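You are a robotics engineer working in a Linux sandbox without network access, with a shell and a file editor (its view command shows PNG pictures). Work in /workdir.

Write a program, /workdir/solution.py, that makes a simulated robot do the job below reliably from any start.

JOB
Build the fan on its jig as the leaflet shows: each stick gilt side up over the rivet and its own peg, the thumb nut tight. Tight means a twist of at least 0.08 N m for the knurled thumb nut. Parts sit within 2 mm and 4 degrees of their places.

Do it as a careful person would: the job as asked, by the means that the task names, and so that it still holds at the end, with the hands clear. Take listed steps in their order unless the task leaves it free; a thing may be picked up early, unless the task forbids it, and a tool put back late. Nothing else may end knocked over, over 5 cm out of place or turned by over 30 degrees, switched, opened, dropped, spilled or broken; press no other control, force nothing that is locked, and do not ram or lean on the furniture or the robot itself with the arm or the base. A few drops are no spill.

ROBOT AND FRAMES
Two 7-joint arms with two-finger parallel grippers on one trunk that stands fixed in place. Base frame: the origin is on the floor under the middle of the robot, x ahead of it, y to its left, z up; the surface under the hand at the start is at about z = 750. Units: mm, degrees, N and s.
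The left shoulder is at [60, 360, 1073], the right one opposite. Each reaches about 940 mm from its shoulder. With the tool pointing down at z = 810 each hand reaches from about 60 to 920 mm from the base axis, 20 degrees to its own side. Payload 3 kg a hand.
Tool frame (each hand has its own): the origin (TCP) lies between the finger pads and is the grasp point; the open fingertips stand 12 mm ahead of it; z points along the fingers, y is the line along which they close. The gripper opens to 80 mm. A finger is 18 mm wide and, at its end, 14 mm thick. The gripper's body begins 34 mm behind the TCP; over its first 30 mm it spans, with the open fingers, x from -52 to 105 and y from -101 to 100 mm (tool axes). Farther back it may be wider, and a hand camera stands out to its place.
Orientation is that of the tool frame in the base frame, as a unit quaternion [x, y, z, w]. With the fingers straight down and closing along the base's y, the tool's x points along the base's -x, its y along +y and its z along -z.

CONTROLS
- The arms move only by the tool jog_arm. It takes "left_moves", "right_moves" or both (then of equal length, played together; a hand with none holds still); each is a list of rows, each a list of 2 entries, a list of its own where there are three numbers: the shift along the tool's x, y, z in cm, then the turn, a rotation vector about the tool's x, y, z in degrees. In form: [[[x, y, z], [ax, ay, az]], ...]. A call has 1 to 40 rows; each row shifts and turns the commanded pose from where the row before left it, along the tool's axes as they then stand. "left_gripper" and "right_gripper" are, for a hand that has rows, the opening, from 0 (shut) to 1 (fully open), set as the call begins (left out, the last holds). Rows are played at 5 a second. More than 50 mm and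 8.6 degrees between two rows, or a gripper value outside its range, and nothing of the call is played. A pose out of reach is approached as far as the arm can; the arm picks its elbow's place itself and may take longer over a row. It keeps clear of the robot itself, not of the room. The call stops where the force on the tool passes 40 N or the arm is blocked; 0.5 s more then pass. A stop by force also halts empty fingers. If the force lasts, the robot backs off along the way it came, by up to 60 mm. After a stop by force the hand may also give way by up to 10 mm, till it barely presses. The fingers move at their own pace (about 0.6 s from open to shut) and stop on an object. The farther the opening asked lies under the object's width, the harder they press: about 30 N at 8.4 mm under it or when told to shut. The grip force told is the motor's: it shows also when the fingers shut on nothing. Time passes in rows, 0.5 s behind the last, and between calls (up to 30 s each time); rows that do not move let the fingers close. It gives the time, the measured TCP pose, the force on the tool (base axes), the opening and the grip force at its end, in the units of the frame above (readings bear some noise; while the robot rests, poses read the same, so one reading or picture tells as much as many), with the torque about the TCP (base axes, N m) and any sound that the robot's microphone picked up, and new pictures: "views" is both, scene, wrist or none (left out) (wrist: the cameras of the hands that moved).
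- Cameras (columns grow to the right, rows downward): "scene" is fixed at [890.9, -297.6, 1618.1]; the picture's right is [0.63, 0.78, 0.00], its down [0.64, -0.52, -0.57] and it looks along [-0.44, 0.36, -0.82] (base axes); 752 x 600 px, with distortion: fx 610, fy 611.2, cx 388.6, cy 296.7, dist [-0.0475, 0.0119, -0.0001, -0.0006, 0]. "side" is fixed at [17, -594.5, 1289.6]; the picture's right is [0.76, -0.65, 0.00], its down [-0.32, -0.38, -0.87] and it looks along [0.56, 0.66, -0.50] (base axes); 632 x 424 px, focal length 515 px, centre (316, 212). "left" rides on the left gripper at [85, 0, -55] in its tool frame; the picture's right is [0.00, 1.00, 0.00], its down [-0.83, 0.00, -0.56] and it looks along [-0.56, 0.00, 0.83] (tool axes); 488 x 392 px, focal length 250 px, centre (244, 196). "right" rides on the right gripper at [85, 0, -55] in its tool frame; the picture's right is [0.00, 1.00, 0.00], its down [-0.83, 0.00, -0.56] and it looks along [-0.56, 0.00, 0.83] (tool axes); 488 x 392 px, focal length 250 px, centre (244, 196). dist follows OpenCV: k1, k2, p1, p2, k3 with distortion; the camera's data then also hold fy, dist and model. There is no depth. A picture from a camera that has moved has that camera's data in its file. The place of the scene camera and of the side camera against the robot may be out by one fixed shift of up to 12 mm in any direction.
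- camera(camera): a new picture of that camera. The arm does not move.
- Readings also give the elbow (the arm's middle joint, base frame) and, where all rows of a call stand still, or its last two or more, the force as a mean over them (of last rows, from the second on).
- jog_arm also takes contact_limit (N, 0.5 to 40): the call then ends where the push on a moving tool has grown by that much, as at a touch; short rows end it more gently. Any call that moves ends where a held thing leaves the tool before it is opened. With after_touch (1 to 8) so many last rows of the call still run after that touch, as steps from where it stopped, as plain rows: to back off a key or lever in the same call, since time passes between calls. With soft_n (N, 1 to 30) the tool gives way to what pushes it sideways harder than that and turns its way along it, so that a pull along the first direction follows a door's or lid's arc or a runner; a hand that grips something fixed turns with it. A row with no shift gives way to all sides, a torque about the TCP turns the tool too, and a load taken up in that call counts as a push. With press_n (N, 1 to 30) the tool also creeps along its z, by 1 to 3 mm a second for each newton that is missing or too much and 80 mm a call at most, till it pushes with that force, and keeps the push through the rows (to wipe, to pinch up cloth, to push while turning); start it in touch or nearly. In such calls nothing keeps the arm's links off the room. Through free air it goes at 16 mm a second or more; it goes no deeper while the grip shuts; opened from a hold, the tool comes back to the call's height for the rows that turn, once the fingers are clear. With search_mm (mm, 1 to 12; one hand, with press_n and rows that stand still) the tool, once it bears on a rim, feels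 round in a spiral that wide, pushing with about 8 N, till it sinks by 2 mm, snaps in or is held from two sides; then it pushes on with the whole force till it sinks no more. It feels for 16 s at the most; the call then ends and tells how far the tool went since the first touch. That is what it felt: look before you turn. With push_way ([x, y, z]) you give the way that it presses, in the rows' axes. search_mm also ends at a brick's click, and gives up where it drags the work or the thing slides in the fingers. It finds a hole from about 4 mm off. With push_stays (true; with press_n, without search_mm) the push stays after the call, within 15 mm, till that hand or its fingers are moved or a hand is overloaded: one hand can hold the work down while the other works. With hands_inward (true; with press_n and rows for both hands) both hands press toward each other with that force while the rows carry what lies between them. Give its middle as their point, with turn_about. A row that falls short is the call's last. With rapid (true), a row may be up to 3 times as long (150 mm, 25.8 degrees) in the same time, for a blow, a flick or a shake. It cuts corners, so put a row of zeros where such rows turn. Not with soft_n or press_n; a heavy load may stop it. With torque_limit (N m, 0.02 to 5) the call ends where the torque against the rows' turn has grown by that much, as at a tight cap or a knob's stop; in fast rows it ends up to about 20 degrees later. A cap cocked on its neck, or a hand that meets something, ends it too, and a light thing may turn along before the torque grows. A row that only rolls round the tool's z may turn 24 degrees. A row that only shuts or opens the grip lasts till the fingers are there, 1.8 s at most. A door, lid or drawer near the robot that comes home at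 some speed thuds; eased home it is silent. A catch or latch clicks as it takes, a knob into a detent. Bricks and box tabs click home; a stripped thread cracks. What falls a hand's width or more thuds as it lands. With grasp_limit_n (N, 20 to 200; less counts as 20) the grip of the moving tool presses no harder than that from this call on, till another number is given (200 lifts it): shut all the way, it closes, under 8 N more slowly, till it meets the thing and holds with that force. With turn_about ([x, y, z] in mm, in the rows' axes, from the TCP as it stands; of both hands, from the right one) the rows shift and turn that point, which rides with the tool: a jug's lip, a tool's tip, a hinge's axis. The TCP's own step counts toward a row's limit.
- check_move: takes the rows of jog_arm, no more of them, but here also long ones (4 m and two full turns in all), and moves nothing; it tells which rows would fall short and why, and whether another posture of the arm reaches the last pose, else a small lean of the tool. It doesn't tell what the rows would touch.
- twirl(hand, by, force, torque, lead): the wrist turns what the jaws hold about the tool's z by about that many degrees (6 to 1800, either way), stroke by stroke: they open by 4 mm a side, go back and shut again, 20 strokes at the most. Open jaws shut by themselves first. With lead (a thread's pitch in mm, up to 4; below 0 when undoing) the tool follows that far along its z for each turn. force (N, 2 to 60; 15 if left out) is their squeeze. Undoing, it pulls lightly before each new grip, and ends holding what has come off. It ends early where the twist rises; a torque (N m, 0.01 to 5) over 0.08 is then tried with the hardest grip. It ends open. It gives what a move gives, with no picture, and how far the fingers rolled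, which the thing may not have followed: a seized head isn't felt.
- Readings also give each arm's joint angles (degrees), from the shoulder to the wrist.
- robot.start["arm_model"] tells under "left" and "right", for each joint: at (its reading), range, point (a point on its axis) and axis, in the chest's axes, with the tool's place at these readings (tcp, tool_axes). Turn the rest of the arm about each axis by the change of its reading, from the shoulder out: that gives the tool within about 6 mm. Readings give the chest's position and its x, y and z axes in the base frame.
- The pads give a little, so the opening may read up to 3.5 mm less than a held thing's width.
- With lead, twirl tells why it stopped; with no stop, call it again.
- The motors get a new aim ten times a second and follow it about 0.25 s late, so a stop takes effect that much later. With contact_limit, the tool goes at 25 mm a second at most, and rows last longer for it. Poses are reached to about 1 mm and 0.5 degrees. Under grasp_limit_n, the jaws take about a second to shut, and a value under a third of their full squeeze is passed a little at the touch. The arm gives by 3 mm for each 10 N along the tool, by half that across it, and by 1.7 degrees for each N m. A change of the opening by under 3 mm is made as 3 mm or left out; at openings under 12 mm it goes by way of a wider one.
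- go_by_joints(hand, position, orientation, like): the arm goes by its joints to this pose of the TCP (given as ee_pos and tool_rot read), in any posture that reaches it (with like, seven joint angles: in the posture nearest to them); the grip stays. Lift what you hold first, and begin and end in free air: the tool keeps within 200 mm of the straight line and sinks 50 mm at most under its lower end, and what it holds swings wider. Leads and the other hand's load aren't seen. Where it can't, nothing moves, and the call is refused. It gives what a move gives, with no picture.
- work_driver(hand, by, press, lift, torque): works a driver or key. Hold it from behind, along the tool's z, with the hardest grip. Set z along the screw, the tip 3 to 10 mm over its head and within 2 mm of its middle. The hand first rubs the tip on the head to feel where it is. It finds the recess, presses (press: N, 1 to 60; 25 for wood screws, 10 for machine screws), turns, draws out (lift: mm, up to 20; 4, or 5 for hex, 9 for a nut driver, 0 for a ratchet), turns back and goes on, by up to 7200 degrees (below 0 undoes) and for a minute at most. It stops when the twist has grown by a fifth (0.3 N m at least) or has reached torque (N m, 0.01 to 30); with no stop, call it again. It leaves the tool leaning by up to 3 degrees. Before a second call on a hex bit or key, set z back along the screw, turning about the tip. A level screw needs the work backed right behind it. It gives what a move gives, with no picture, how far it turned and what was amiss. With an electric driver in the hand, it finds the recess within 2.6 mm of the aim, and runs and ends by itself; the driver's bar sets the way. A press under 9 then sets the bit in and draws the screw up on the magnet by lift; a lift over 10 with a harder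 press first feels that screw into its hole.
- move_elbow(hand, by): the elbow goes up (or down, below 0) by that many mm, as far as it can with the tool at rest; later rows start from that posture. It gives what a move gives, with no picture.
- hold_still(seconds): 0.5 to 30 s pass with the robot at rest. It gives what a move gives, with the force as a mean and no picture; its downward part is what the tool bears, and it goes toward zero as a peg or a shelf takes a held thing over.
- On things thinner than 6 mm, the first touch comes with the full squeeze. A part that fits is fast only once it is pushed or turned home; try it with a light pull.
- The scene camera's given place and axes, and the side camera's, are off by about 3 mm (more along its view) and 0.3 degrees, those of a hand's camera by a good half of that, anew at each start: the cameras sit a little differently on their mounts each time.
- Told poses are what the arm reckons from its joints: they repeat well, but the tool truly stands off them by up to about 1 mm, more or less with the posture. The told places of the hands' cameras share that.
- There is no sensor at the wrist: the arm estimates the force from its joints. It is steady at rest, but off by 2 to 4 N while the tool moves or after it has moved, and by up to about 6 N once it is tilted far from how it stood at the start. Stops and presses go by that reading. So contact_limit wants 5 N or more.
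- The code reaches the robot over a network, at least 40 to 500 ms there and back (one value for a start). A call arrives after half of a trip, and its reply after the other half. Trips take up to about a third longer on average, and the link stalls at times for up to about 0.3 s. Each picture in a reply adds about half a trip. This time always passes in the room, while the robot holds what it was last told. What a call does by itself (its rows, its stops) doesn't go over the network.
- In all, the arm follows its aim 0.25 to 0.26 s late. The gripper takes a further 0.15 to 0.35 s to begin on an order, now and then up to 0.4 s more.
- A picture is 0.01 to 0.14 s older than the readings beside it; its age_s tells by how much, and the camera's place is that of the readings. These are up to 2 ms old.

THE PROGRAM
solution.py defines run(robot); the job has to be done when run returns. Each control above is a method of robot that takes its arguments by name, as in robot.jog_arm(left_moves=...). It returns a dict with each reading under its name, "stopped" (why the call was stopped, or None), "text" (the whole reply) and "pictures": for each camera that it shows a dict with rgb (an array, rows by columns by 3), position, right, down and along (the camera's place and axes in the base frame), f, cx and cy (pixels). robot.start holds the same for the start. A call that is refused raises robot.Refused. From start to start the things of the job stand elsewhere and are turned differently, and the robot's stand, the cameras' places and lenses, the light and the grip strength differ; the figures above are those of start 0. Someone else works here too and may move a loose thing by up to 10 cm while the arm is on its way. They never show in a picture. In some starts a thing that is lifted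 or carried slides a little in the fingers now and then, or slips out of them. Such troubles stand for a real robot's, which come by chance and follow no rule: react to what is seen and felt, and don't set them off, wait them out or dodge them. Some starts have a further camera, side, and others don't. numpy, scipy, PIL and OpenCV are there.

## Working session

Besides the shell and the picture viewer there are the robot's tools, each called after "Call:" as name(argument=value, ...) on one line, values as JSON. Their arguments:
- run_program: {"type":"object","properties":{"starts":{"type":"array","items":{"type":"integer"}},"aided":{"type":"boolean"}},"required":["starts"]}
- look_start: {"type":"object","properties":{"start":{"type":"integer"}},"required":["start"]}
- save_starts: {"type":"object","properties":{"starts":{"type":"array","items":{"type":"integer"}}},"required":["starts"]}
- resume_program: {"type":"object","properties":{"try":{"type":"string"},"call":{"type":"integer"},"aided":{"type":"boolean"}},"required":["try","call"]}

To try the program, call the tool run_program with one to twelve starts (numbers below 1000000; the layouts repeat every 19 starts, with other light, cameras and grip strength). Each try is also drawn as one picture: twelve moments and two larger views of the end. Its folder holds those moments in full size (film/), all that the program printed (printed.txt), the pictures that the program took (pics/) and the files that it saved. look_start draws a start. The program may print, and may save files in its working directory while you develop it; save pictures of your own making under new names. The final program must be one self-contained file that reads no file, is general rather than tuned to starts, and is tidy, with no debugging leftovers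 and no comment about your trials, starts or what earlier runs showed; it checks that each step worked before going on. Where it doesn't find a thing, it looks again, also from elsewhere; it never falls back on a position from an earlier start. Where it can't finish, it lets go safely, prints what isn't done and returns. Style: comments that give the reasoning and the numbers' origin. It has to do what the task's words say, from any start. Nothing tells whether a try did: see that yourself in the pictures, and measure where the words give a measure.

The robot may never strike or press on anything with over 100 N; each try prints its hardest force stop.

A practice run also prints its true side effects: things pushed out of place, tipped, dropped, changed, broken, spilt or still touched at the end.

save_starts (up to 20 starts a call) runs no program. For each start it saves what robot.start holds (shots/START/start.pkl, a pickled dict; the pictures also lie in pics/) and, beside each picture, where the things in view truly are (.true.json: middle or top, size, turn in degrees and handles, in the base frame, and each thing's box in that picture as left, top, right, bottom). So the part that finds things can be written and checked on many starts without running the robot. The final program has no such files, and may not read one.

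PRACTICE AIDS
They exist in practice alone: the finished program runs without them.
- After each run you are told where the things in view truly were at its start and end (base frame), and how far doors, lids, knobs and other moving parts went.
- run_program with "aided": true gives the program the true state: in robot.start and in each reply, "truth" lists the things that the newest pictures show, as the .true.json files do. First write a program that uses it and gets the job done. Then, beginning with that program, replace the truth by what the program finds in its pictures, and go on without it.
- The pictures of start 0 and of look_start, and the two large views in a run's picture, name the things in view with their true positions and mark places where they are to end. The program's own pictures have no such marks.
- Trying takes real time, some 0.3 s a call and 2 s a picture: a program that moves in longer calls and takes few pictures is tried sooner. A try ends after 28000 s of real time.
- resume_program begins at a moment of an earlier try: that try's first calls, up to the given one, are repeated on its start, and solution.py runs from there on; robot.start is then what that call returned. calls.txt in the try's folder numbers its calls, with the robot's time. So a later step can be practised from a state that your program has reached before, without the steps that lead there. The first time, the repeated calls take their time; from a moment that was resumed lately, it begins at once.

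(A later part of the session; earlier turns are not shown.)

```bash
cd /workdir; cat src/30_parts.py src/35_search.py
```

```text
# ----------------------------------------------------------------------------------------------
# The kit. Sizes are in mm and were measured in close views of the hand cameras.
# ----------------------------------------------------------------------------------------------

# The leaflet's order, from the lowest peg to the highest.
ORDER = ("guard", "red", "orange", "yellow", "green", "teal", "blue", "purple", "guard")

# Tint (see View.tint) of each blade, and of the things that could be taken for one. The wood of the
# shanks passes for orange; a guard is brown all over.
TINTS = {"guard": (0.19, -0.09), "red": (0.72, 0.03), "orange": (0.42, -0.41), "yellow": (0.1, -0.9),
         "green": (-0.6, -0.5), "teal": (-0.85, 0.11), "blue": (-0.28, 0.6), "purple": (0.28, 0.72),
         "rail": (0.13, -0.24), "gilt": (0.01, -0.24)}
WOODS = ("orange", "guard")

# Board: origin in the middle of the felt, x away from the robot. Two pairs of rails bear the sticks.
TABLE_Z, BOARD_THICKNESS = 750.5, 9.0
BOARD_HALF, FRAME_WIDTH, RAIL_TOP = np.array([180.0, 410.0]), 8.0, 10.0
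RAILS = [np.array([(-150, y - 5), (160, y - 5), (160, y + 5), (-150, y + 5)], float)
         for y in (-360, -235, 235, 360)]

# Stick: origin in the pivot hole on the upper face, x towards the blade.
STICK_THICKNESS = 2.0
HOLE_RADIUS, NECK = 2.95, 55.0  # the blade begins at the neck
STICK_SIDE = np.array([(-12.0, 0.0), (-10.93, 4.02), (-8.0, 6.97), (-4.0, 8.05), (NECK, 7.07)]
                      + [(152 + 23 * math.sin(a), 23 * math.cos(a)) for a in np.radians(range(0, 91, 15))])
SLOT = np.array([(131.2, -2.45), (131.2, 2.45), (138.5, 2.45), (138.5, -2.45)])
DIAMONDS = ((70.45, 3.4, 2.75), (81.7, 4.65, 3.95), (95.0, 6.35, 5.35), (111.2, 8.25, 6.85))  # x, half sizes

# Jig: origin on the felt under the middle of the seat, x along the middle stick.
PLATE = np.array([(-25, -35), (75, -165), (140, -150), (185, -70),
                  (185, 70), (140, 150), (75, 165), (-25, 35)], float)
PLATE_TOP, SEAT_FLOOR, SEAT_TOP = 12.0, 14.0, 17.0
SEAT_INNER, SEAT_OUTER = 7.5, 11.5  # half sides
PEG_CIRCLE, PEG_RADIUS, PIN_HEIGHT = 135.0, 6.0, 7.0

# Rivet: origin under its head, z along the shank. Nut: origin under its collar, z towards the dome.
HEAD_HALF, HEAD_HEIGHT, SHANK_RADIUS, RIVET_LENGTH = 7.0, 4.0, 2.45, 32.0
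NUT_RADIUS, NUT_HEIGHT = 10.5, 14.0


def stick_place(index):
    """Where a stick belongs on the jig: the pegs are 14 degrees apart and rise by 2.1 mm each."""
    return level((0, 0, 18.0 + 2.1 * index + STICK_THICKNESS), (4 - index) * 14.0)


def peg_shoulder(index):
    return stick_place(index).apply((PEG_CIRCLE, 0, -STICK_THICKNESS))


def stick_width(x):
    """The width that the 18 mm pads meet when they take a stick this far from its hole."""
    return 2 * np.interp((x - 9, x + 9), *STICK_SIDE.T).max()


def within_stick(points, margin=0.0):
    """Which points, given in a stick's frame, lie over or under it."""
    x = points[..., 0]
    return ((np.abs(points[..., 1]) < np.interp(x, *STICK_SIDE.T) + margin)
            & (x > STICK_SIDE[0, 0] - margin) & (x < STICK_SIDE[-1, 0] + margin))


def uncovered(edges, eye, sticks, margin=1.0):
    """The edge points that none of these sticks hides from the eye."""
    for stick in sticks:
        points, origin = stick.inverse().apply(edges[:, :3]), stick.inverse().apply(eye)
        cut = points + (origin - points) * (points[:, 2:] / (points[:, 2:] - origin[2]))
        edges = edges[(points[:, 2] > -0.5) | ~within_stick(cut, margin)]
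    return edges


STICK_CORNERS = np.vstack([STICK_SIDE * [1, -1], STICK_SIDE[-2:0:-1]])
STICK_RIMS = np.vstack([polygon_edge(STICK_CORNERS, 0, 2.5, trim=0.0), polygon_edge(SLOT, 0, 2.0),
                        arc_edge((0, 0, 0), -HOLE_RADIUS, 16)])
STICK_POINTS = np.array([(x, k * np.interp(x, *STICK_SIDE.T), 0) for x in range(-9, 175, 7)
                         for k in ((-0.85, -0.5, 0, 0.5, 0.85) if x > 120 else (-0.85, 0.85) if x > 64
                                   else (-0.8, 0, 0.8))])  # clear of the gilt
GILT_POINTS = np.array([(x + k * a, 0, 0) for x, a, _ in DIAMONDS for k in (-0.3, 0, 0.3)])
STICK_PIECES = (np.array([(-12, -8), (NECK, -8), (NECK, 8), (-12, 8)]),
                np.array([(NECK, -7), (152, -23), (175, -13), (175, 13), (152, 23), (NECK, 7)]))
STICK_BODIES = [np.column_stack([piece * (1.02, 1.2), np.zeros(len(piece))]) for piece in STICK_PIECES]
STICK_GILT = np.vstack([polygon_edge([(x - a, 0), (x, -b), (x + a, 0), (x, b)], 0, 1.5)
                        for x, a, b in DIAMONDS])


def stick_outline(eye):
    return np.vstack([slab_silhouette(STICK_RIMS, eye, STICK_THICKNESS), STICK_GILT])


def board_outline(eye):
    frame = polygon_edge(square(1.0)[::-1] * (BOARD_HALF - FRAME_WIDTH), 0, 20, trim=10)
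    rim = polygon_edge(square(1.0) * BOARD_HALF, 0, 20, trim=10)
    rails = np.vstack([polygon_edge(rail, RAIL_TOP, 30) for rail in RAILS])
    return np.vstack([frame, slab_silhouette(rim, eye, BOARD_THICKNESS), rails])


JIG_TOPS = np.vstack([polygon_edge(square(SEAT_OUTER), SEAT_TOP, 1.5, -1),
                      polygon_edge(square(SEAT_INNER)[::-1], SEAT_TOP, 1.5, -1)]
                     + [arc_edge(peg_shoulder(index), PEG_RADIUS, 14, -1) for index in range(len(ORDER))])
PLATE_RIM = polygon_edge(PLATE, PLATE_TOP, 6, 1, 3)


def jig_outline(eye, laid=(), held=()):
    """Seat, pegs, plate and the sticks laid on them, as far as other sticks leave them open to view.

    The sticks are given as poses in the jig's frame.
    """
    parts = [JIG_TOPS, slab_silhouette(PLATE_RIM, eye, PLATE_TOP)]
    parts += [placed(stick_outline(stick.inverse().apply(eye))[::2], stick) for stick in laid]
    return np.vstack([uncovered(edges, eye, [*laid[max(index - 1, 0):], *held])
                      for index, edges in enumerate(parts)])


RIVET_BODIES = (np.array([(x, y, z) for x, y in square(HEAD_HALF) for z in (0.0, HEAD_HEIGHT)]),
                lathe(((SHANK_RADIUS, HEAD_HEIGHT), (SHANK_RADIUS, 30.0), (1.6, RIVET_LENGTH))))
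NUT_BODIES = (lathe(((7.0, 3.3), (10.7, 4.3), (10.7, 11.8), (9.6, 12.9), (5.0, NUT_HEIGHT))),
              lathe(((7.0, 0.0), (7.0, 3.3))))


def rivet_outline(eye):
    top = polygon_edge(square(HEAD_HALF - 0.1), HEAD_HEIGHT, 1.0)
    return silhouette(RIVET_BODIES, eye, creases=[top[faces_eye(top, eye) & (eye[2] > HEAD_HEIGHT)]])


def nut_outline(eye):
    edges = silhouette(NUT_BODIES, eye)
    if eye[2] > -0.3 * np.linalg.norm(eye):
        return edges
    return np.vstack([edges, arc_edge((0, 0, 0), -2.5, 12), arc_edge((0, 0, 0), 7.0, 24)])


def shank_outline(eye, foot):
    """The part of the rivet's shank that stands above the height `foot`."""
    body = lathe(((SHANK_RADIUS, foot), (SHANK_RADIUS, 30.0), (1.5, RIVET_LENGTH)))
    edges = silhouette([body], eye, 0.5)
    return edges[edges[:, 2] > foot + 0.5]


# A small part: its convex bodies and outline, the point to hold it by when it isn't upright, the
# height of the TCP over its foot when it is, and the orientations that it can rest in.
Part = collections.namedtuple("Part", "name bodies outline middle grip_height rests")
RIVET = Part("rivet", RIVET_BODIES, rivet_outline, np.array([0, 0, 2.0]), 28.0,
             [turn(z=yaw) for yaw in range(0, 90, 15)]
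             + [turn(z=yaw) @ turn(y=99) for yaw in range(0, 360, 10)])
NUT = Part("nut", NUT_BODIES, nut_outline, np.array([0, 0, 8.0]), 14.0,
           [np.eye(3), turn(y=180)] + [turn(z=yaw) @ turn(y=90) for yaw in range(0, 360, 15)])


# ----------------------------------------------------------------------------------------------
# Finding things whose place is not known
# ----------------------------------------------------------------------------------------------

def edge_field(views, z, cell):
    """A map of the edges at height z, each cell from the view that is most nearly above it.

    A cell holds a complex number: its size says how clear the edge is (0 to 1), and its angle is
    twice the edge's, so that it doesn't matter which side is the brighter. Also gives the map's corner.
    """
    places = np.array([view.camera.pos for view in views])
    reach = 1.1 * (places[:, 2:] - z)
    low, high = (places[:, :2] - reach).min(axis=0), (places[:, :2] + reach).max(axis=0)
    x, y = np.meshgrid(np.arange(low[0], high[0], cell), np.arange(low[1], high[1], cell), indexing="ij")
    points = np.dstack([x, y, np.full_like(x, z)])
    field, nearest = np.zeros(x.shape, np.complex64), np.full(x.shape, np.inf)
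    for view in views:
        pixels = view.project(points)
        blur = 0.5 * cell * view.focal / (view.camera.pos[2] - z)
        light = np.log(sample(cv2.GaussianBlur(view.rgb, (0, 0), blur), pixels) + 15)
        slope = cv2.Sobel(light, -1, 0, 1) / 8 + 1j * cv2.Sobel(light, -1, 1, 0) / 8
        edge = np.sum(slope ** 2, axis=2)
        shown = cv2.erode(view.shows(pixels).astype(np.uint8), np.ones((5, 5))) > 0
        distance = np.where(shown, np.hypot(x - view.camera.pos[0], y - view.camera.pos[1]), np.inf)
        better = distance < nearest
        # Grain and the wood's figure change the light by under 4 % a cell.
        field[better] = (edge / (np.abs(edge) + 0.06 ** 2))[better]
        nearest[better] = distance[better]
    return field, low


def find_flat(views, edges, z, cell, count, yaws=(-180.0, 180.0)):
    """The level poses at which a flat shape best matches the edges at height z, best first."""
    field, corner = edge_field(views, z, cell)
    middle = edges[:, :2].mean(axis=0)
    points, directions = edges[:, :2] - middle, np.arctan2(edges[:, 7], edges[:, 6])
    radius = np.linalg.norm(points, axis=1).max()
    pad, (rows, columns), bins = math.ceil(radius / cell), field.shape, 16
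    padded = np.pad(field, pad)
    agreement = [(padded * np.exp(-2j * math.pi * k / bins)).real.astype(np.float32) for k in range(bins)]
    best, best_yaw = np.zeros(field.shape, np.float32), np.zeros(field.shape, np.float32)
    for yaw in np.arange(*yaws, math.degrees(2 * cell / radius)):
        steps = pad + np.rint(points @ turn(z=yaw)[:2, :2].T / cell).astype(int)
        kinds = np.rint((directions + math.radians(yaw)) * bins / math.pi).astype(int) % bins
        score = np.zeros_like(best)
        for (i, j), kind in zip(steps, kinds):
            score += agreement[kind][i:i + rows, j:j + columns]
        best_yaw[score > best] = yaw
        np.maximum(best, score, out=best)
    poses = []
    for _ in range(count):
        i, j = np.unravel_index(np.argmax(best), best.shape)
        place = (*(corner + cell * np.array([i, j])), z - np.median(edges[:, 2]))
        poses.append(level(place, best_yaw[i, j]) @ Pose((*-middle, 0)))
        cv2.circle(best, (int(j), int(i)), round(14 / cell), 0, -1)
    return poses


def showing(views, pose, outline, share=0.5):
    """The views that have at least this share of a thing's outline in them."""
    points = pose.apply(outline(1000 * UP)[:, :3])
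    return [view for view in views if view.shows(view.project(points)).mean() >= share]


def find_board(views):
    """The board's long side faces the robot, give or take."""
    guess = find_flat(views, board_outline(1e5 * UP), TABLE_Z + BOARD_THICKNESS, 4.0, 1, (-30, 30))[0]
    board, share = fit_outline(board_outline, guess, views, (6, 6, 0.2, 0.02, 0.02, 2), (8, 5, 3, 2))
    return board if share > 0.45 else None


def find_jig(views, board, sticks=()):
    """The jig on the board, with these sticks (poses in its frame) on it."""
    def outline(eye):
        return jig_outline(eye, sticks)

    plate = uncovered(np.vstack([polygon_edge(PLATE, PLATE_TOP, 12),
                                 polygon_edge(square(SEAT_OUTER - 1), PLATE_TOP, 7)]), 1e5 * UP, sticks)
    fits = [fit_outline(outline, guess, showing(views, guess, outline, 0.3), (4, 4, 1, 0.05, 0.05, 2))
            for guess in find_flat(views, plate, board.pos[2] + PLATE_TOP, 3.0, 3)]
    jig, share = max(fits, key=lambda fit: fit[1])
    return jig if share > 0.55 else None


def coloured(view, name):
    """Mask of the pixels that have this one of the TINTS. Gloss changes their strength more than their hue."""
    tint = np.log(view.tint[..., 0] + 1j * view.tint[..., 1] + 1e-6)
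    misses = {other: np.hypot(tint.real - np.log(np.hypot(*value)),
                              2 * wrap(tint.imag - math.atan2(value[1], value[0]), 2 * math.pi))
              for other, value in TINTS.items()}
    return (misses[name] <= np.minimum(np.min(list(misses.values()), axis=0), 0.65)) & (view.free > 0)


def share_of(name, points, views):
    """The share of these points, as far as they are in view, that has one of the TINTS."""
    hits = [sample(coloured(view, name).astype(np.uint8), pixels, cv2.INTER_NEAREST)[view.shows(pixels)]
            for view in views for pixels in [view.project(points)]]
    return np.mean(np.concatenate([*hits, [0]]))


def on_table(board, points):
    """Which points lie over the board or the strip of table around it."""
    return np.all(np.abs(board.inverse().apply(points)[..., :2]) < BOARD_HALF + (55, 40), axis=-1)


def match_shape(points, views, maps, board, expected=None):
    """The poses, best first, at which a flat shape covers most of its colour and least else in all views.

    `maps` hold +1 for that colour, -1 for others and 0 for what can't be told. The search starts from
    random poses round the expected one, or else on the colour's pixels; the best are kept and varied,
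    ever more finely.
    """
    def rotations(states):
        return Rotation.from_euler("ZYX", states[:, 3:], degrees=True).as_matrix()

    def merits(states):
        rots, total = rotations(states), -np.abs(states[:, 4:]).sum(axis=1) / 2000
        places = states[:, None, :3] + (points - middle) @ rots.transpose(0, 2, 1)
        for view, image in zip(views, maps):
            sight = view.camera.pos - states[:, :3]
            depth = np.maximum(-sight @ view.camera.rot[:, 2], 50)
            size = np.abs(np.sum(rots[:, :, 2] * sight, axis=1)) * 330 ** 2 / depth ** 3  # 1 in a survey
            total += size * sample(image, view.project(places)).mean(axis=1)
        possible = on_table(board, states[:, :3]) & (np.abs(states[:, 2] - board.pos[2] - 25) < 40)
        if expected:
            possible &= np.all(np.abs(states - centre) < 3 * spread, axis=1)
        return np.where(possible, total, -np.inf)

    middle, chance = points.mean(axis=0), np.random.default_rng(0)
    if expected:
        centre = np.append(expected.apply(middle), Rotation.from_matrix(expected.rot).as_euler("ZYX", degrees=True))
        spread = np.array([15, 15, 6, 10, 4, 12])
        states = chance.normal(centre, spread, (3000, 6))
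    else:
        seeds = [view.on_plane(pixel, board.pos[2] + chance.uniform(0, 45))
                 for view, image in zip(views, maps) for pixel in np.argwhere(image > 0.8)[::8, ::-1]]
        seeds = [seed for seed in seeds if on_table(board, seed)]
        if not seeds:
            return []
        states = np.column_stack([chance.choice(seeds, 6000), chance.normal(0, (1000, 12, 30), (6000, 3))])
    for count, scale in zip((160, 80, 40, 20, 10, 6, 4, 3), 0.7 ** np.arange(8)):
        states = states[np.argsort(-merits(states))[:count]]
        varied = states + scale * chance.normal(0, (6, 6, 6, 12, 8, 20), (2400 // count, count, 6))
        varied[0] = states
        states = varied[merits(varied.reshape(-1, 6)).reshape(-1, count).argmax(axis=0), np.arange(count)]
    states = states[np.argsort(-merits(states))]
    states[:, 5] = wrap(states[:, 5], 180)  # the shape is the same on both faces
    return [Pose(state[:3], rot) @ Pose(-middle) for state, rot in zip(states, rotations(states))]


def find_stick(colour, views, board, others, expected=None):
    """The pose of a stick of this colour, however it lies, or None.

    `others` are the colours and poses of sticks that are known, and that may lie on it.
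    """
    pieces = [(tint, pose.apply(body)) for name, pose in others
              for tint, body in zip((name if name in WOODS else "orange", name), STICK_BODIES)]
    alike, cover = [body for tint, body in pieces if tint == colour], [body for _, body in pieces]
    maps = [cv2.blur(np.where(coloured(view, colour), 1.0 - covered(view, alike), covered(view, cover) - 1.0)
                     * view.free, (3, 3)) for view in views]
    points = STICK_POINTS[(STICK_POINTS[:, 0] > NECK) | (colour in WOODS)]
    guesses = match_shape(points, views, maps, board, expected)
    seen = guesses and showing(views, guesses[0], stick_outline, 0.4)
    if not seen:
        return None
    # A stick mostly lies level, on the rails, which is more than one picture can tell.
    middle = points.mean(axis=0)
    pixel, rails = seen[0].project(guesses[0].apply(middle)), board.pos[2] + RAIL_TOP + STICK_THICKNESS
    flats = [level(seen[0].on_plane(pixel, z), guesses[0].yaw) @ Pose(-middle)
             for z in ([rails, expected.apply(middle)[2]] if expected else [rails])]
    stick, share = max((fit_outline(stick_outline, flat, seen, (4, 4, 2, 1, 0.3, 2)) for flat in flats),
                       key=lambda fit: fit[1])
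    bonus = 0.03
    for guess in filter(None, [stick, expected, *guesses]) if share < 0.97 else []:
        free = fit_outline(stick_outline, guess, seen, (4, 4, 6, 15, 5, 3))
        if free[1] > share + bonus:
            (stick, share), bonus = free, 0.0
    filled = share_of(colour, stick.apply(points), seen)
    log('  stick',colour,P(guesses[0]),'->',P(stick),round(share,2),round(filled,2),len(seen))
    return stick if share > 0.55 and filled > 0.35 else None


def find_sticks(views, board, laid):
    """Colour and pose of each loose stick that is to be seen; `laid` are those on the jig."""
    sticks = list(zip(ORDER, laid))
    for colour in sorted(ORDER[len(laid):], key=WOODS.__contains__):  # the vivid ones first
        stick = find_stick(colour, views, board, sticks)
        if stick:
            sticks.append((colour, stick))
    return sticks[len(laid):]


def covered(view, bodies):
    """Mask of what these convex bodies (arrays of corners) cover in a picture."""
    mask = np.zeros_like(view.free)
    for body in bodies:
        pixels = np.rint(8 * np.clip(view.project(body), -1e4, 1e4)).astype(np.int32)
        cv2.fillPoly(mask, [cv2.convexHull(pixels)], 1, shift=3)
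    return mask


def centroid(mask):
    moments = cv2.moments(mask)
    return np.array([moments["m10"], moments["m01"]]) / max(moments["m00"], 1)


def brass_mask(view):
    red, blue = view.tint[..., 0], view.tint[..., 1]
    # Brass gives about 0.4 here, the kit's wood 0.1 at most.
    return (-blue - red > 0.2) & (red > -0.1) & (view.free > 0)


def brass_share(view, bodies):
    """How much of what is to be seen of these bodies has the colour of brass."""
    shape = covered(view, bodies) & view.free
    return np.sum(shape & brass_mask(view)) / max(shape.sum(), 1)


def brass_patches(view, known):
    """Place and mask of each patch in a picture that has the colour of brass and a small part's size.

    `known` are bodies that are yellow too, and are left out.
    """
    mask = brass_mask(view) & (cv2.dilate(covered(view, known), np.ones((3, 3))) == 0)
    mask = cv2.morphologyEx(mask.astype(np.uint8), cv2.MORPH_CLOSE, np.ones((3, 3)))
    patches = []
    for contour in cv2.findContours(mask, cv2.RETR_EXTERNAL, cv2.CHAIN_APPROX_NONE)[0]:
        patch = cv2.drawContours(np.zeros_like(mask), [contour], -1, 1, -1)
        place = view.on_plane(centroid(patch), TABLE_Z + 15)
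        depth = (place - view.camera.pos) @ view.camera.rot[:, 2]
        if depth > 0 and 80 < patch.sum() * (depth / view.focal) ** 2 < 900:
            patches.append((place, patch))
    return patches


def shows_bore(view, nut):
    """Whether the nut's bore is to be seen: it has under a fifth of the collar's brightness."""
    bore, collar = (np.median(sample(view.rgb[..., 0].copy(), view.project(nut.apply(arc_edge((0, 0, 0), radius, 12)[:, :3]))))
                    for radius in (1.2, 4.7))
    return angle_between(nut.pos - view.camera.pos, nut.rot[:, 2]) < 70 and bore < 0.45 * collar


def resting_guesses(view, patch, ground):
    """Overlap with the patch, part and pose: the three best for each way that a small part can lie."""
    pixel = centroid(patch)
    floors = {round(ground(view.on_plane(pixel, TABLE_Z + height))) for height in (7, 16, 28, 40)}
    kinds = collections.defaultdict(list)
    for part, floor in itertools.product((RIVET, NUT), floors):
        for rot in part.rests:
            corners = np.vstack(part.bodies) @ rot.T
            middle = (corners.min(axis=0) + corners.max(axis=0)) / 2
            z = floor + middle[2] - corners[:, 2].min()
            pose = Pose(view.on_plane(pixel, z) - middle, rot)
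            shape = covered(view, [pose.apply(body) for body in part.bodies])
            pose = pose.shifted(view.on_plane(pixel, z) - view.on_plane(centroid(shape), z))
            shape = covered(view, [pose.apply(body) for body in part.bodies]) & view.free
            quarter = round(bearing(rot[:, 2]) / 90) % 4 if 30 < pose.tilt < 150 else round(pose.tilt) + 4
            kinds[part.name, floor, quarter].append((np.sum(shape & patch) / np.sum(shape | patch), part, pose))
    return [guess for kind in kinds.values() for guess in sorted(kind, key=lambda item: -item[0])[:3]]


def recognise(views, patch, ground):
    """Which small part a brass patch in the first view shows, and how it lies: (part, pose), or None.

    `ground(point)` is the height of what a thing lies on there. From one side the nut looks much the
    same however it lies, so a guess has to hold in the second view too, and without moving.
    """
    guesses = resting_guesses(views[0], patch, ground)
    best_overlap = max(guess[0] for guess in guesses)
    fits = []
    for overlap, part, guess in guesses:
        if overlap > best_overlap - 0.15:
            first, share = fit_resting(part, guess, views[0])
            pose, other_share = fit_resting(part, first, views[1])
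            moved = np.linalg.norm(pose.apply(part.middle) - first.apply(part.middle))
            score = overlap + share + other_share - moved / 30
            if part is NUT:
                score += 0.3 if shows_bore(views[0], first) or shows_bore(views[1], pose) else -0.3 * (pose.tilt > 150)
            fits.append((score, part, pose))
    score, part, pose = max(fits, key=lambda item: item[0])
    log('  recognise',len(fits),[(round(s,2),p.name,round(q.tilt),round(bearing(q.rot[:,2])),round(q.apply(p.middle)[2])) for s,p,q in sorted(fits,key=lambda i:-i[0])[:5]])
    return (part, pose) if score > 1.8 else None


def fit_resting(part, guess, view):
    """Fits a small part that lies on something: it is free to slide and turn, but hardly to tip."""
    upright = Pose(guess.apply(part.middle))
    inner = upright.inverse() @ guess
    pose, share = fit_outline(lambda eye: placed(part.outline(inner.inverse().apply(eye)), inner),
                              upright, [view], (3, 3, 0.4, 1, 1, 8), (5, 3, 2, 1.5))
    return pose @ inner, share
```

```bash
cd /workdir; cat src/40_hand.py src/45_room.py
```

```text
# ----------------------------------------------------------------------------------------------
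# Moving a hand
# ----------------------------------------------------------------------------------------------

FULL_OPENING = 80.0
FINGERTIP = 12.0           # ahead of the TCP
WRIST_MIDDLE = -45.0       # of the last joint's range, -209 to 119 degrees
ROW_MM, ROW_DEGREES = 45.0, 8.0  # just inside what a row may take


def row(shift=(0, 0, 0), spin=(0, 0, 0)):
    return [[float(mm) / 10 for mm in shift], [float(degrees) for degrees in spin]]


STILL = row()


class Trouble(Exception):
    """A step went wrong in a way that a fresh look and another go may mend."""


class OutOfReach(Trouble):
    pass


class Hand:
    def __init__(self, robot, side):
        self.robot, self.side = robot, side
        self.sign = 1 if side == "left" else -1
        self.shoulder = np.array([60.0, 360.0 * self.sign, 1073.0])
        self.mount = CAMERA_PLACE
        self.load = None  # what the hand holds, and its pose in the tool frame
        self.note(robot.start)
        self.home, self.home_joints = self.pose, self.joints

    def note(self, reply):
        self.reply = reply
        self.pose = Pose(reply[f"{self.side}_ee_pos"],
                         Rotation.from_quat(reply[f"{self.side}_tool_rot"]).as_matrix())
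        self.opening = reply[f"{self.side}_width"]
        self.force = np.array(reply[f"{self.side}_force"])
        self.joints = reply[f"{self.side}_joint angles"]
        self.stopped = reply.get("stopped")

    def jog(self, rows, opening=None, **options):
        if opening is not None:
            options[f"{self.side}_gripper"] = float(np.clip(opening / FULL_OPENING, 0, 1))
        for first in range(0, len(rows), 40):
            self.note(self.robot.jog_arm(**{f"{self.side}_moves": rows[first:first + 40],
                                            "views": "none", **options}))
            if self.stopped:
                break

    def look(self):
        """A picture taken at rest."""
        self.jog([STILL] * 2, views="wrist")
        return View(self.reply["pictures"][self.side], self.pose.pos, self.mount, self.opening)

    def set_opening(self, opening, **options):
        self.jog([STILL] * 6, opening, **options)

    def grip_edges(self, width):
        """Takes a thin thing by its edges, part way at first: fingers that miss would climb on it and wedge."""
        wide = self.opening
        self.set_opening(width - 5.5)
        if abs(self.opening - (width - 1)) > 2.5:
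            self.release(wide, -self.pose.rot[:, 2])
            raise Trouble(f"the {self.side} hand's fingers did not meet the edges")
        self.set_opening(0)

    def check_grip(self, least=2.0):
        if self.opening < least:
            self.load = None
            raise Trouble(f"the {self.side} hand has lost what it held")

    def release(self, opening, away=UP):
        self.set_opening(opening)
        self.load = None
        self.move(self.pose.shifted(40 * away), step=15)

    def hang(self, rot):
        """How far the hand, with what it holds, reaches under the TCP when it is turned so."""
        points = [finger_points(self.opening), HAND_BODY]
        if self.load:
            thing, held = self.load
            points += [held.apply(body) for body in (STICK_BODIES if thing in ORDER else thing.bodies)]
        return -(np.vstack(points) @ rot[2]).min()

    def easy_heading(self, pose, wrist=WRIST_MIDDLE):
        """The heading at which the last joint would read `wrist`: it reads against the arm's bearing."""
        return bearing(pose.pos - self.shoulder) + self.sign * wrist

    def strain(self, pose):
        """What a pose costs the arm, on the scale of the millimetres of room that it is weighed against.

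        The last joint should stay off its ends. Within 295 mm of the shoulder the elbow is folded up,
        and a wrist that passes through straight may flip over; its bend is fitted to the readings.
        """
        roll = abs(wrap(heading_and_swing(pose.rot)[0] - self.easy_heading(pose)))
        outward = (pose.pos - self.shoulder) * (1, 1, 0)
        reach = np.linalg.norm(outward)
        bend = (reach - 300) / 10 + (pose.pos[2] - 780) / 5 + 90 - angle_between(pose.rot[:, 2], outward)
        return roll / 100 + max(roll - 135, 0) / 3 + 40 * (reach < 295) + max(5 - bend, 0)

    def windings(self, goals):
        """The numbers of whole turns, best first, that can be added on the way through these goals.

        The last joint goes 164 degrees either way, and the elbow can add about 45 to that.
        """
        heading = self.easy_heading(self.pose, self.joints[6])
        for pose in (self.pose, *goals):
            heading += wrap(heading_and_swing(pose.rot)[0] - heading)
        strain = {turns: abs(heading + 360 * turns - self.easy_heading(goals[-1])) for turns in (0, -1, 1)}
        return sorted((turns for turns in strain if strain[turns] < 210),
                      key=lambda turns: strain[turns] + 35 * abs(turns))

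    def rows(self, goals, step=ROW_MM, turns=0):
        """Rows along straight legs through the goals, with whole turns added on the third or last leg."""
        rows, here = [], self.pose
        for leg, goal in enumerate(goals):
            start, (heading, swing) = here, heading_and_swing(here.rot)
            to_heading, to_swing = heading_and_swing(goal.rot)
            spin = wrap(to_heading - heading) + 360 * turns * (leg == min(2, len(goals) - 1))
            angle = abs(spin) + np.linalg.norm(to_swing - swing)
            count = max(1, math.ceil(max(start.gap(goal)[0] / step,
                                         angle / ROW_DEGREES / max(step / ROW_MM, 1))))
            for share in np.arange(1, count + 1) / count:
                there = Pose(start.pos + share * (goal.pos - start.pos),
                             turn(z=heading + share * spin) @ turn(*(swing + share * (to_swing - swing))) @ DOWN)
                change, here = here.inverse() @ there, there
                rows.append(row(change.pos, rotation_vector(change.rot)))
        return rows

    def reaches(self, goals, turns=0):
        reply = self.robot.check_move(**{f"{self.side}_moves": self.rows(goals, 4 * ROW_MM, turns)})
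        log(*(['    check',turns,reply['text'][:300]] if 'short' in reply['text'] else []))
        return f"{self.side} hand would fall short" not in reply

    def winding(self, goals):
        """The whole turns with which the hand gets through these goals; None if it doesn't."""
        return next((turns for turns in self.windings(goals) if self.reaches(goals, turns)), None)

    def move(self, *goals, step=ROW_MM, turns=0, **options):
        self.jog(self.rows(goals, step, turns) + [STILL] * 2, **options)

    def settle(self, goal, point=(0, 0, 0), rounds=5):
        """Takes out what is left to a goal near by, for a point that is given in the tool frame.

        The arm moves in steps of 1 mm and 0.5 degrees, but has half a millimetre of slack. So a step
        too far and one back end half-way between, and the readings tell when the point is there.
        """
        for count in range(rounds):
            change = self.pose.inverse() @ goal
            spin = rotation_vector(change.rot)
            spin = np.where(np.abs(spin) > 0.35, np.round(2 * spin) / 2, 0)
            miss = change.apply(point) - turn(*spin) @ point
            near = np.abs(miss) < np.array([0.22, 0.22, 0.55]) + 0.04 * count
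            if near.all() and not spin.any():
                break
            steps = np.where(near, 0, np.sign(miss) * np.maximum(np.round(np.abs(miss)), 1))
            self.jog([row(steps, spin)] + [STILL] * 2)

    def advance(self, depth, limit=7.0, **options):
        """Goes along the fingers, slowly, and stops at a touch. Tells whether there was one."""
        depth = round(depth)
        self.jog([row((0, 0, 2))] * (depth // 2) + [row((0, 0, depth % 2)), STILL], contact_limit=limit,
                 **options)
        return self.stopped is not None

    def press(self):
        """Presses lightly on what the tool has just touched. Gives the height at which it then rests."""
        self.jog([STILL] * 4, press_n=6)
        return self.pose.pos[2]

    def rest(self, free_force):
        """Makes the fingertips, which a touch may have backed off, lie on a surface with next to no force."""
        self.press()
        give = math.floor(0.3 * (self.force - free_force) @ -self.pose.rot[:, 2] + 0.1)  # 0.3 mm a newton
        self.jog([row((0, 0, -max(give, 0))), STILL, STILL])

    def lower(self, depth, limit=7.0, step=2.0, **options):
        """Goes straight down, slowly, and stops at a touch. Tells whether there was one."""
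        self.jog(self.rows([self.pose.raised(-depth)], step) + [STILL], contact_limit=limit, **options)
        return self.stopped is not None


# ----------------------------------------------------------------------------------------------
# What lies where, and how much room that leaves a hand
# ----------------------------------------------------------------------------------------------

# Heights are known to a millimetre, places to several, so room overhead counts four times.
HEADROOM = 4.0

# The lower corners and edges of the gripper's body, the block behind it, the camera and the wrist.
HAND_BODY = np.array([(x, y, z) for x in (-22, 22) for y in range(-104, 105, 26) for z in (-32, -66, -110)]
                     + [(-54, y, z) for y in (-20, 0, 20) for z in (-43, -85)]
                     + [(x, y, z) for x, z in ((60, -50), (100, -48), (115, -69)) for y in (-17, 17)]
                     + list(lathe(((46, -110), (46, -170)), 8)), float)


def finger_points(opening):
    """The fingertips, over the whole of their way from this opening to a small part."""
    return np.array([(x, side * y, z) for x in (-9, 0, 9) for side in (1, -1) for z in (FINGERTIP, -5)
                     for y in np.linspace(8, opening / 2 + 14, 4)])


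def block(pose, corners, top):
    """A convex block that stands on the table, as planes; its top is `top` over the pose's own level.

    The largest of the planes' values at a point is the point's distance.
    """
    lid = HEADROOM * wall(pose.apply(top * UP), pose.rot[:, 2])
    corners = pose.apply(np.column_stack([corners, np.zeros(len(corners))]))[:, :2]
    normals = unit(np.roll(corners, -1, axis=0) - corners)[:, ::-1] * [1, -1]
    return np.vstack([np.column_stack([normals, np.zeros(len(corners)), -np.sum(normals * corners, axis=1)]), lid])


def wall(point, normal):
    return np.append(normal, -np.dot(point, normal))[None]


def distance_to(blocks, points):
    return np.min([np.max(points @ planes[:, :3].T + planes[:, 3], axis=-1) for planes in blocks], axis=0)


def height_of(blocks, points, margin=0.0):
    """The top of the highest block at each of these places."""
    points = np.asarray(points)[..., :2]
    return np.max([np.where(np.all(points @ planes[:-1, :2].T + planes[:-1, 3] < margin, axis=-1),
                            -(points @ planes[-1, :2] + planes[-1, 3]) / planes[-1, 2], 0)
                   for planes in blocks], axis=0)


class Room:
    def __init__(self, board, jig, laid):
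        self.board, self.jig = board, jig
        self.laid = laid  # poses, in the jig's frame, of the sticks that are on it
        self.sticks = []  # colour and pose of the loose sticks
        self.smalls = {}  # poses of the rivet and the nut, by name, while they lie loose
        self.rivet_in, self.nut_on = True, len(laid) == len(ORDER)  # till a close look tells otherwise

    @property
    def felt(self):
        return self.board.pos[2]

    def laid_poses(self):
        return [self.jig @ place for place in self.laid]

    def stick_poses(self):
        return [pose for _, pose in self.sticks] + self.laid_poses()

    def top(self):
        """The height of the highest thing on the board."""
        tips = [pose.apply(STICK_BODIES[k])[:, 2].max() for pose in self.stick_poses() for k in (0, 1)]
        return max([self.felt + SEAT_FLOOR + RIVET_LENGTH + NUT_HEIGHT * self.nut_on, *tips])

    def fittings(self):
        """The table, the board, the jig's plate and the rails."""
        return [HEADROOM * wall((self.felt - BOARD_THICKNESS) * UP, UP),
                block(self.board, square(1.0) * BOARD_HALF, 0), block(self.jig, PLATE, SEAT_FLOOR),
                *(block(self.board, rail, RAIL_TOP) for rail in RAILS)]

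    def floors(self, wanted=None):
        """What a thing can lie on; `wanted` is a pose of a thing that is to be left out."""
        return self.fittings() + [block(pose, piece, 0) for pose in self.stick_poses() if pose is not wanted
                                  for piece in STICK_PIECES]

    def ground(self, point):
        return float(height_of(self.floors(), point))

    def solids(self, wanted=None):
        """The floors and all that stands on them."""
        top = SEAT_FLOOR + RIVET_LENGTH + NUT_HEIGHT * self.nut_on if self.rivet_in else SEAT_TOP
        blocks = self.floors(wanted) + [block(self.jig, square(SEAT_OUTER), top)]
        for shoulder in map(peg_shoulder, range(len(ORDER))):
            blocks.append(block(self.jig, square(PEG_RADIUS) + shoulder[:2], shoulder[2] + PIN_HEIGHT))
        for part in (RIVET, NUT):
            if self.smalls.get(part.name, wanted) is not wanted:
                corners = self.smalls[part.name].apply(np.vstack(part.bodies))
                size = np.ptp(corners, axis=0)
                blocks.append(block(Pose(corners.min(axis=0) + size / 2), square(0.5) * size[:2], size[2] / 2))
        return blocks

    def walls(self):
        """The leaflet leans back behind the board, and furniture may stand close to its ends."""
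        leaflet = wall(self.board.apply((BOARD_HALF[0] + 20, 0, -BOARD_THICKNESS)),
                       self.board.rot @ turn(y=27) @ (-1, 0, 0))
        return [leaflet] + [wall(self.board.apply((0, side * (BOARD_HALF[1] + 25), 0)),
                                 self.board.rot @ (0, -side, 0)) for side in (1, -1)]

    def room_for(self, points, tools, wanted=None):
        """The least room, in mm, that points of the tool have at each of these tool poses."""
        places = np.array([tool.apply(points) for tool in tools])
        return distance_to(self.solids(wanted) + self.walls(), places).min(axis=1)

    def clearance(self, tools, opening, wanted=None):
        """The fingers always come close to what they pick from, so the body's room counts on from there."""
        fingers, body = (self.room_for(points, tools, wanted) for points in (finger_points(opening), HAND_BODY))
        return np.where(fingers < 4, np.minimum(fingers, body), np.minimum(body, 20))

    def rack_places(self):
        """Poses at which a stick would lie across the rails, and the room that each leaves round it."""
        places = [self.board @ level((x, side * 215, RAIL_TOP + STICK_THICKNESS), side * 90)
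                  for side in (1, -1) for x in range(-130, 136, 5)]
        rim = np.array([place.apply(STICK_RIMS[::5, :3]) - 6 * UP for place in places])
        return places, distance_to(self.solids()[len(self.fittings()):], rim).min(axis=1)

    def yellow_things(self):
        """Bodies that could be taken for a brass part: the pegs, the seat and the sticks' blades."""
        bodies = [self.jig.apply(lathe(((9, PLATE_TOP - shoulder[2]), (9, 0), (4, PIN_HEIGHT + 2)), 8) + shoulder)
                  for shoulder in map(peg_shoulder, range(len(ORDER)))]
        side = [(x, y, z) for x in (SEAT_INNER - 0.5, SEAT_OUTER + 1) for y in (-SEAT_OUTER - 1, SEAT_OUTER + 1)
                for z in (SEAT_FLOOR, SEAT_TOP)]
        bodies += [(self.jig @ level((0, 0, 0), yaw)).apply(side) for yaw in (0, 90, 180, 270)]
        if self.rivet_in:
            bodies.append(self.jig.apply(lathe(((12, SEAT_TOP), (6, SEAT_FLOOR + RIVET_LENGTH + 3)), 8)))
        colours = [colour for colour, _ in self.sticks] + list(ORDER)
        for colour, pose in zip(colours, self.stick_poses()):
            margin = 1.15 if colour == "yellow" else 0.0
            blade = [(152 + 1.1 * (x - 152), margin * y, 0) for x, y in STICK_PIECES[1]]
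            bodies.append(pose.apply(blade + [(x, y, 0) for x, _, half in DIAMONDS for y in (-half, half)]))
        return bodies

    def turning_room(self, pose):
        """The nearest pose at which a hand with a stick in it can turn right round."""
        local = self.board.inverse().apply(pose.pos)
        local[:2] = np.clip(local[:2], (-110, -280), (60, 280))
        return Pose(self.board.apply(local), pose.rot)
```

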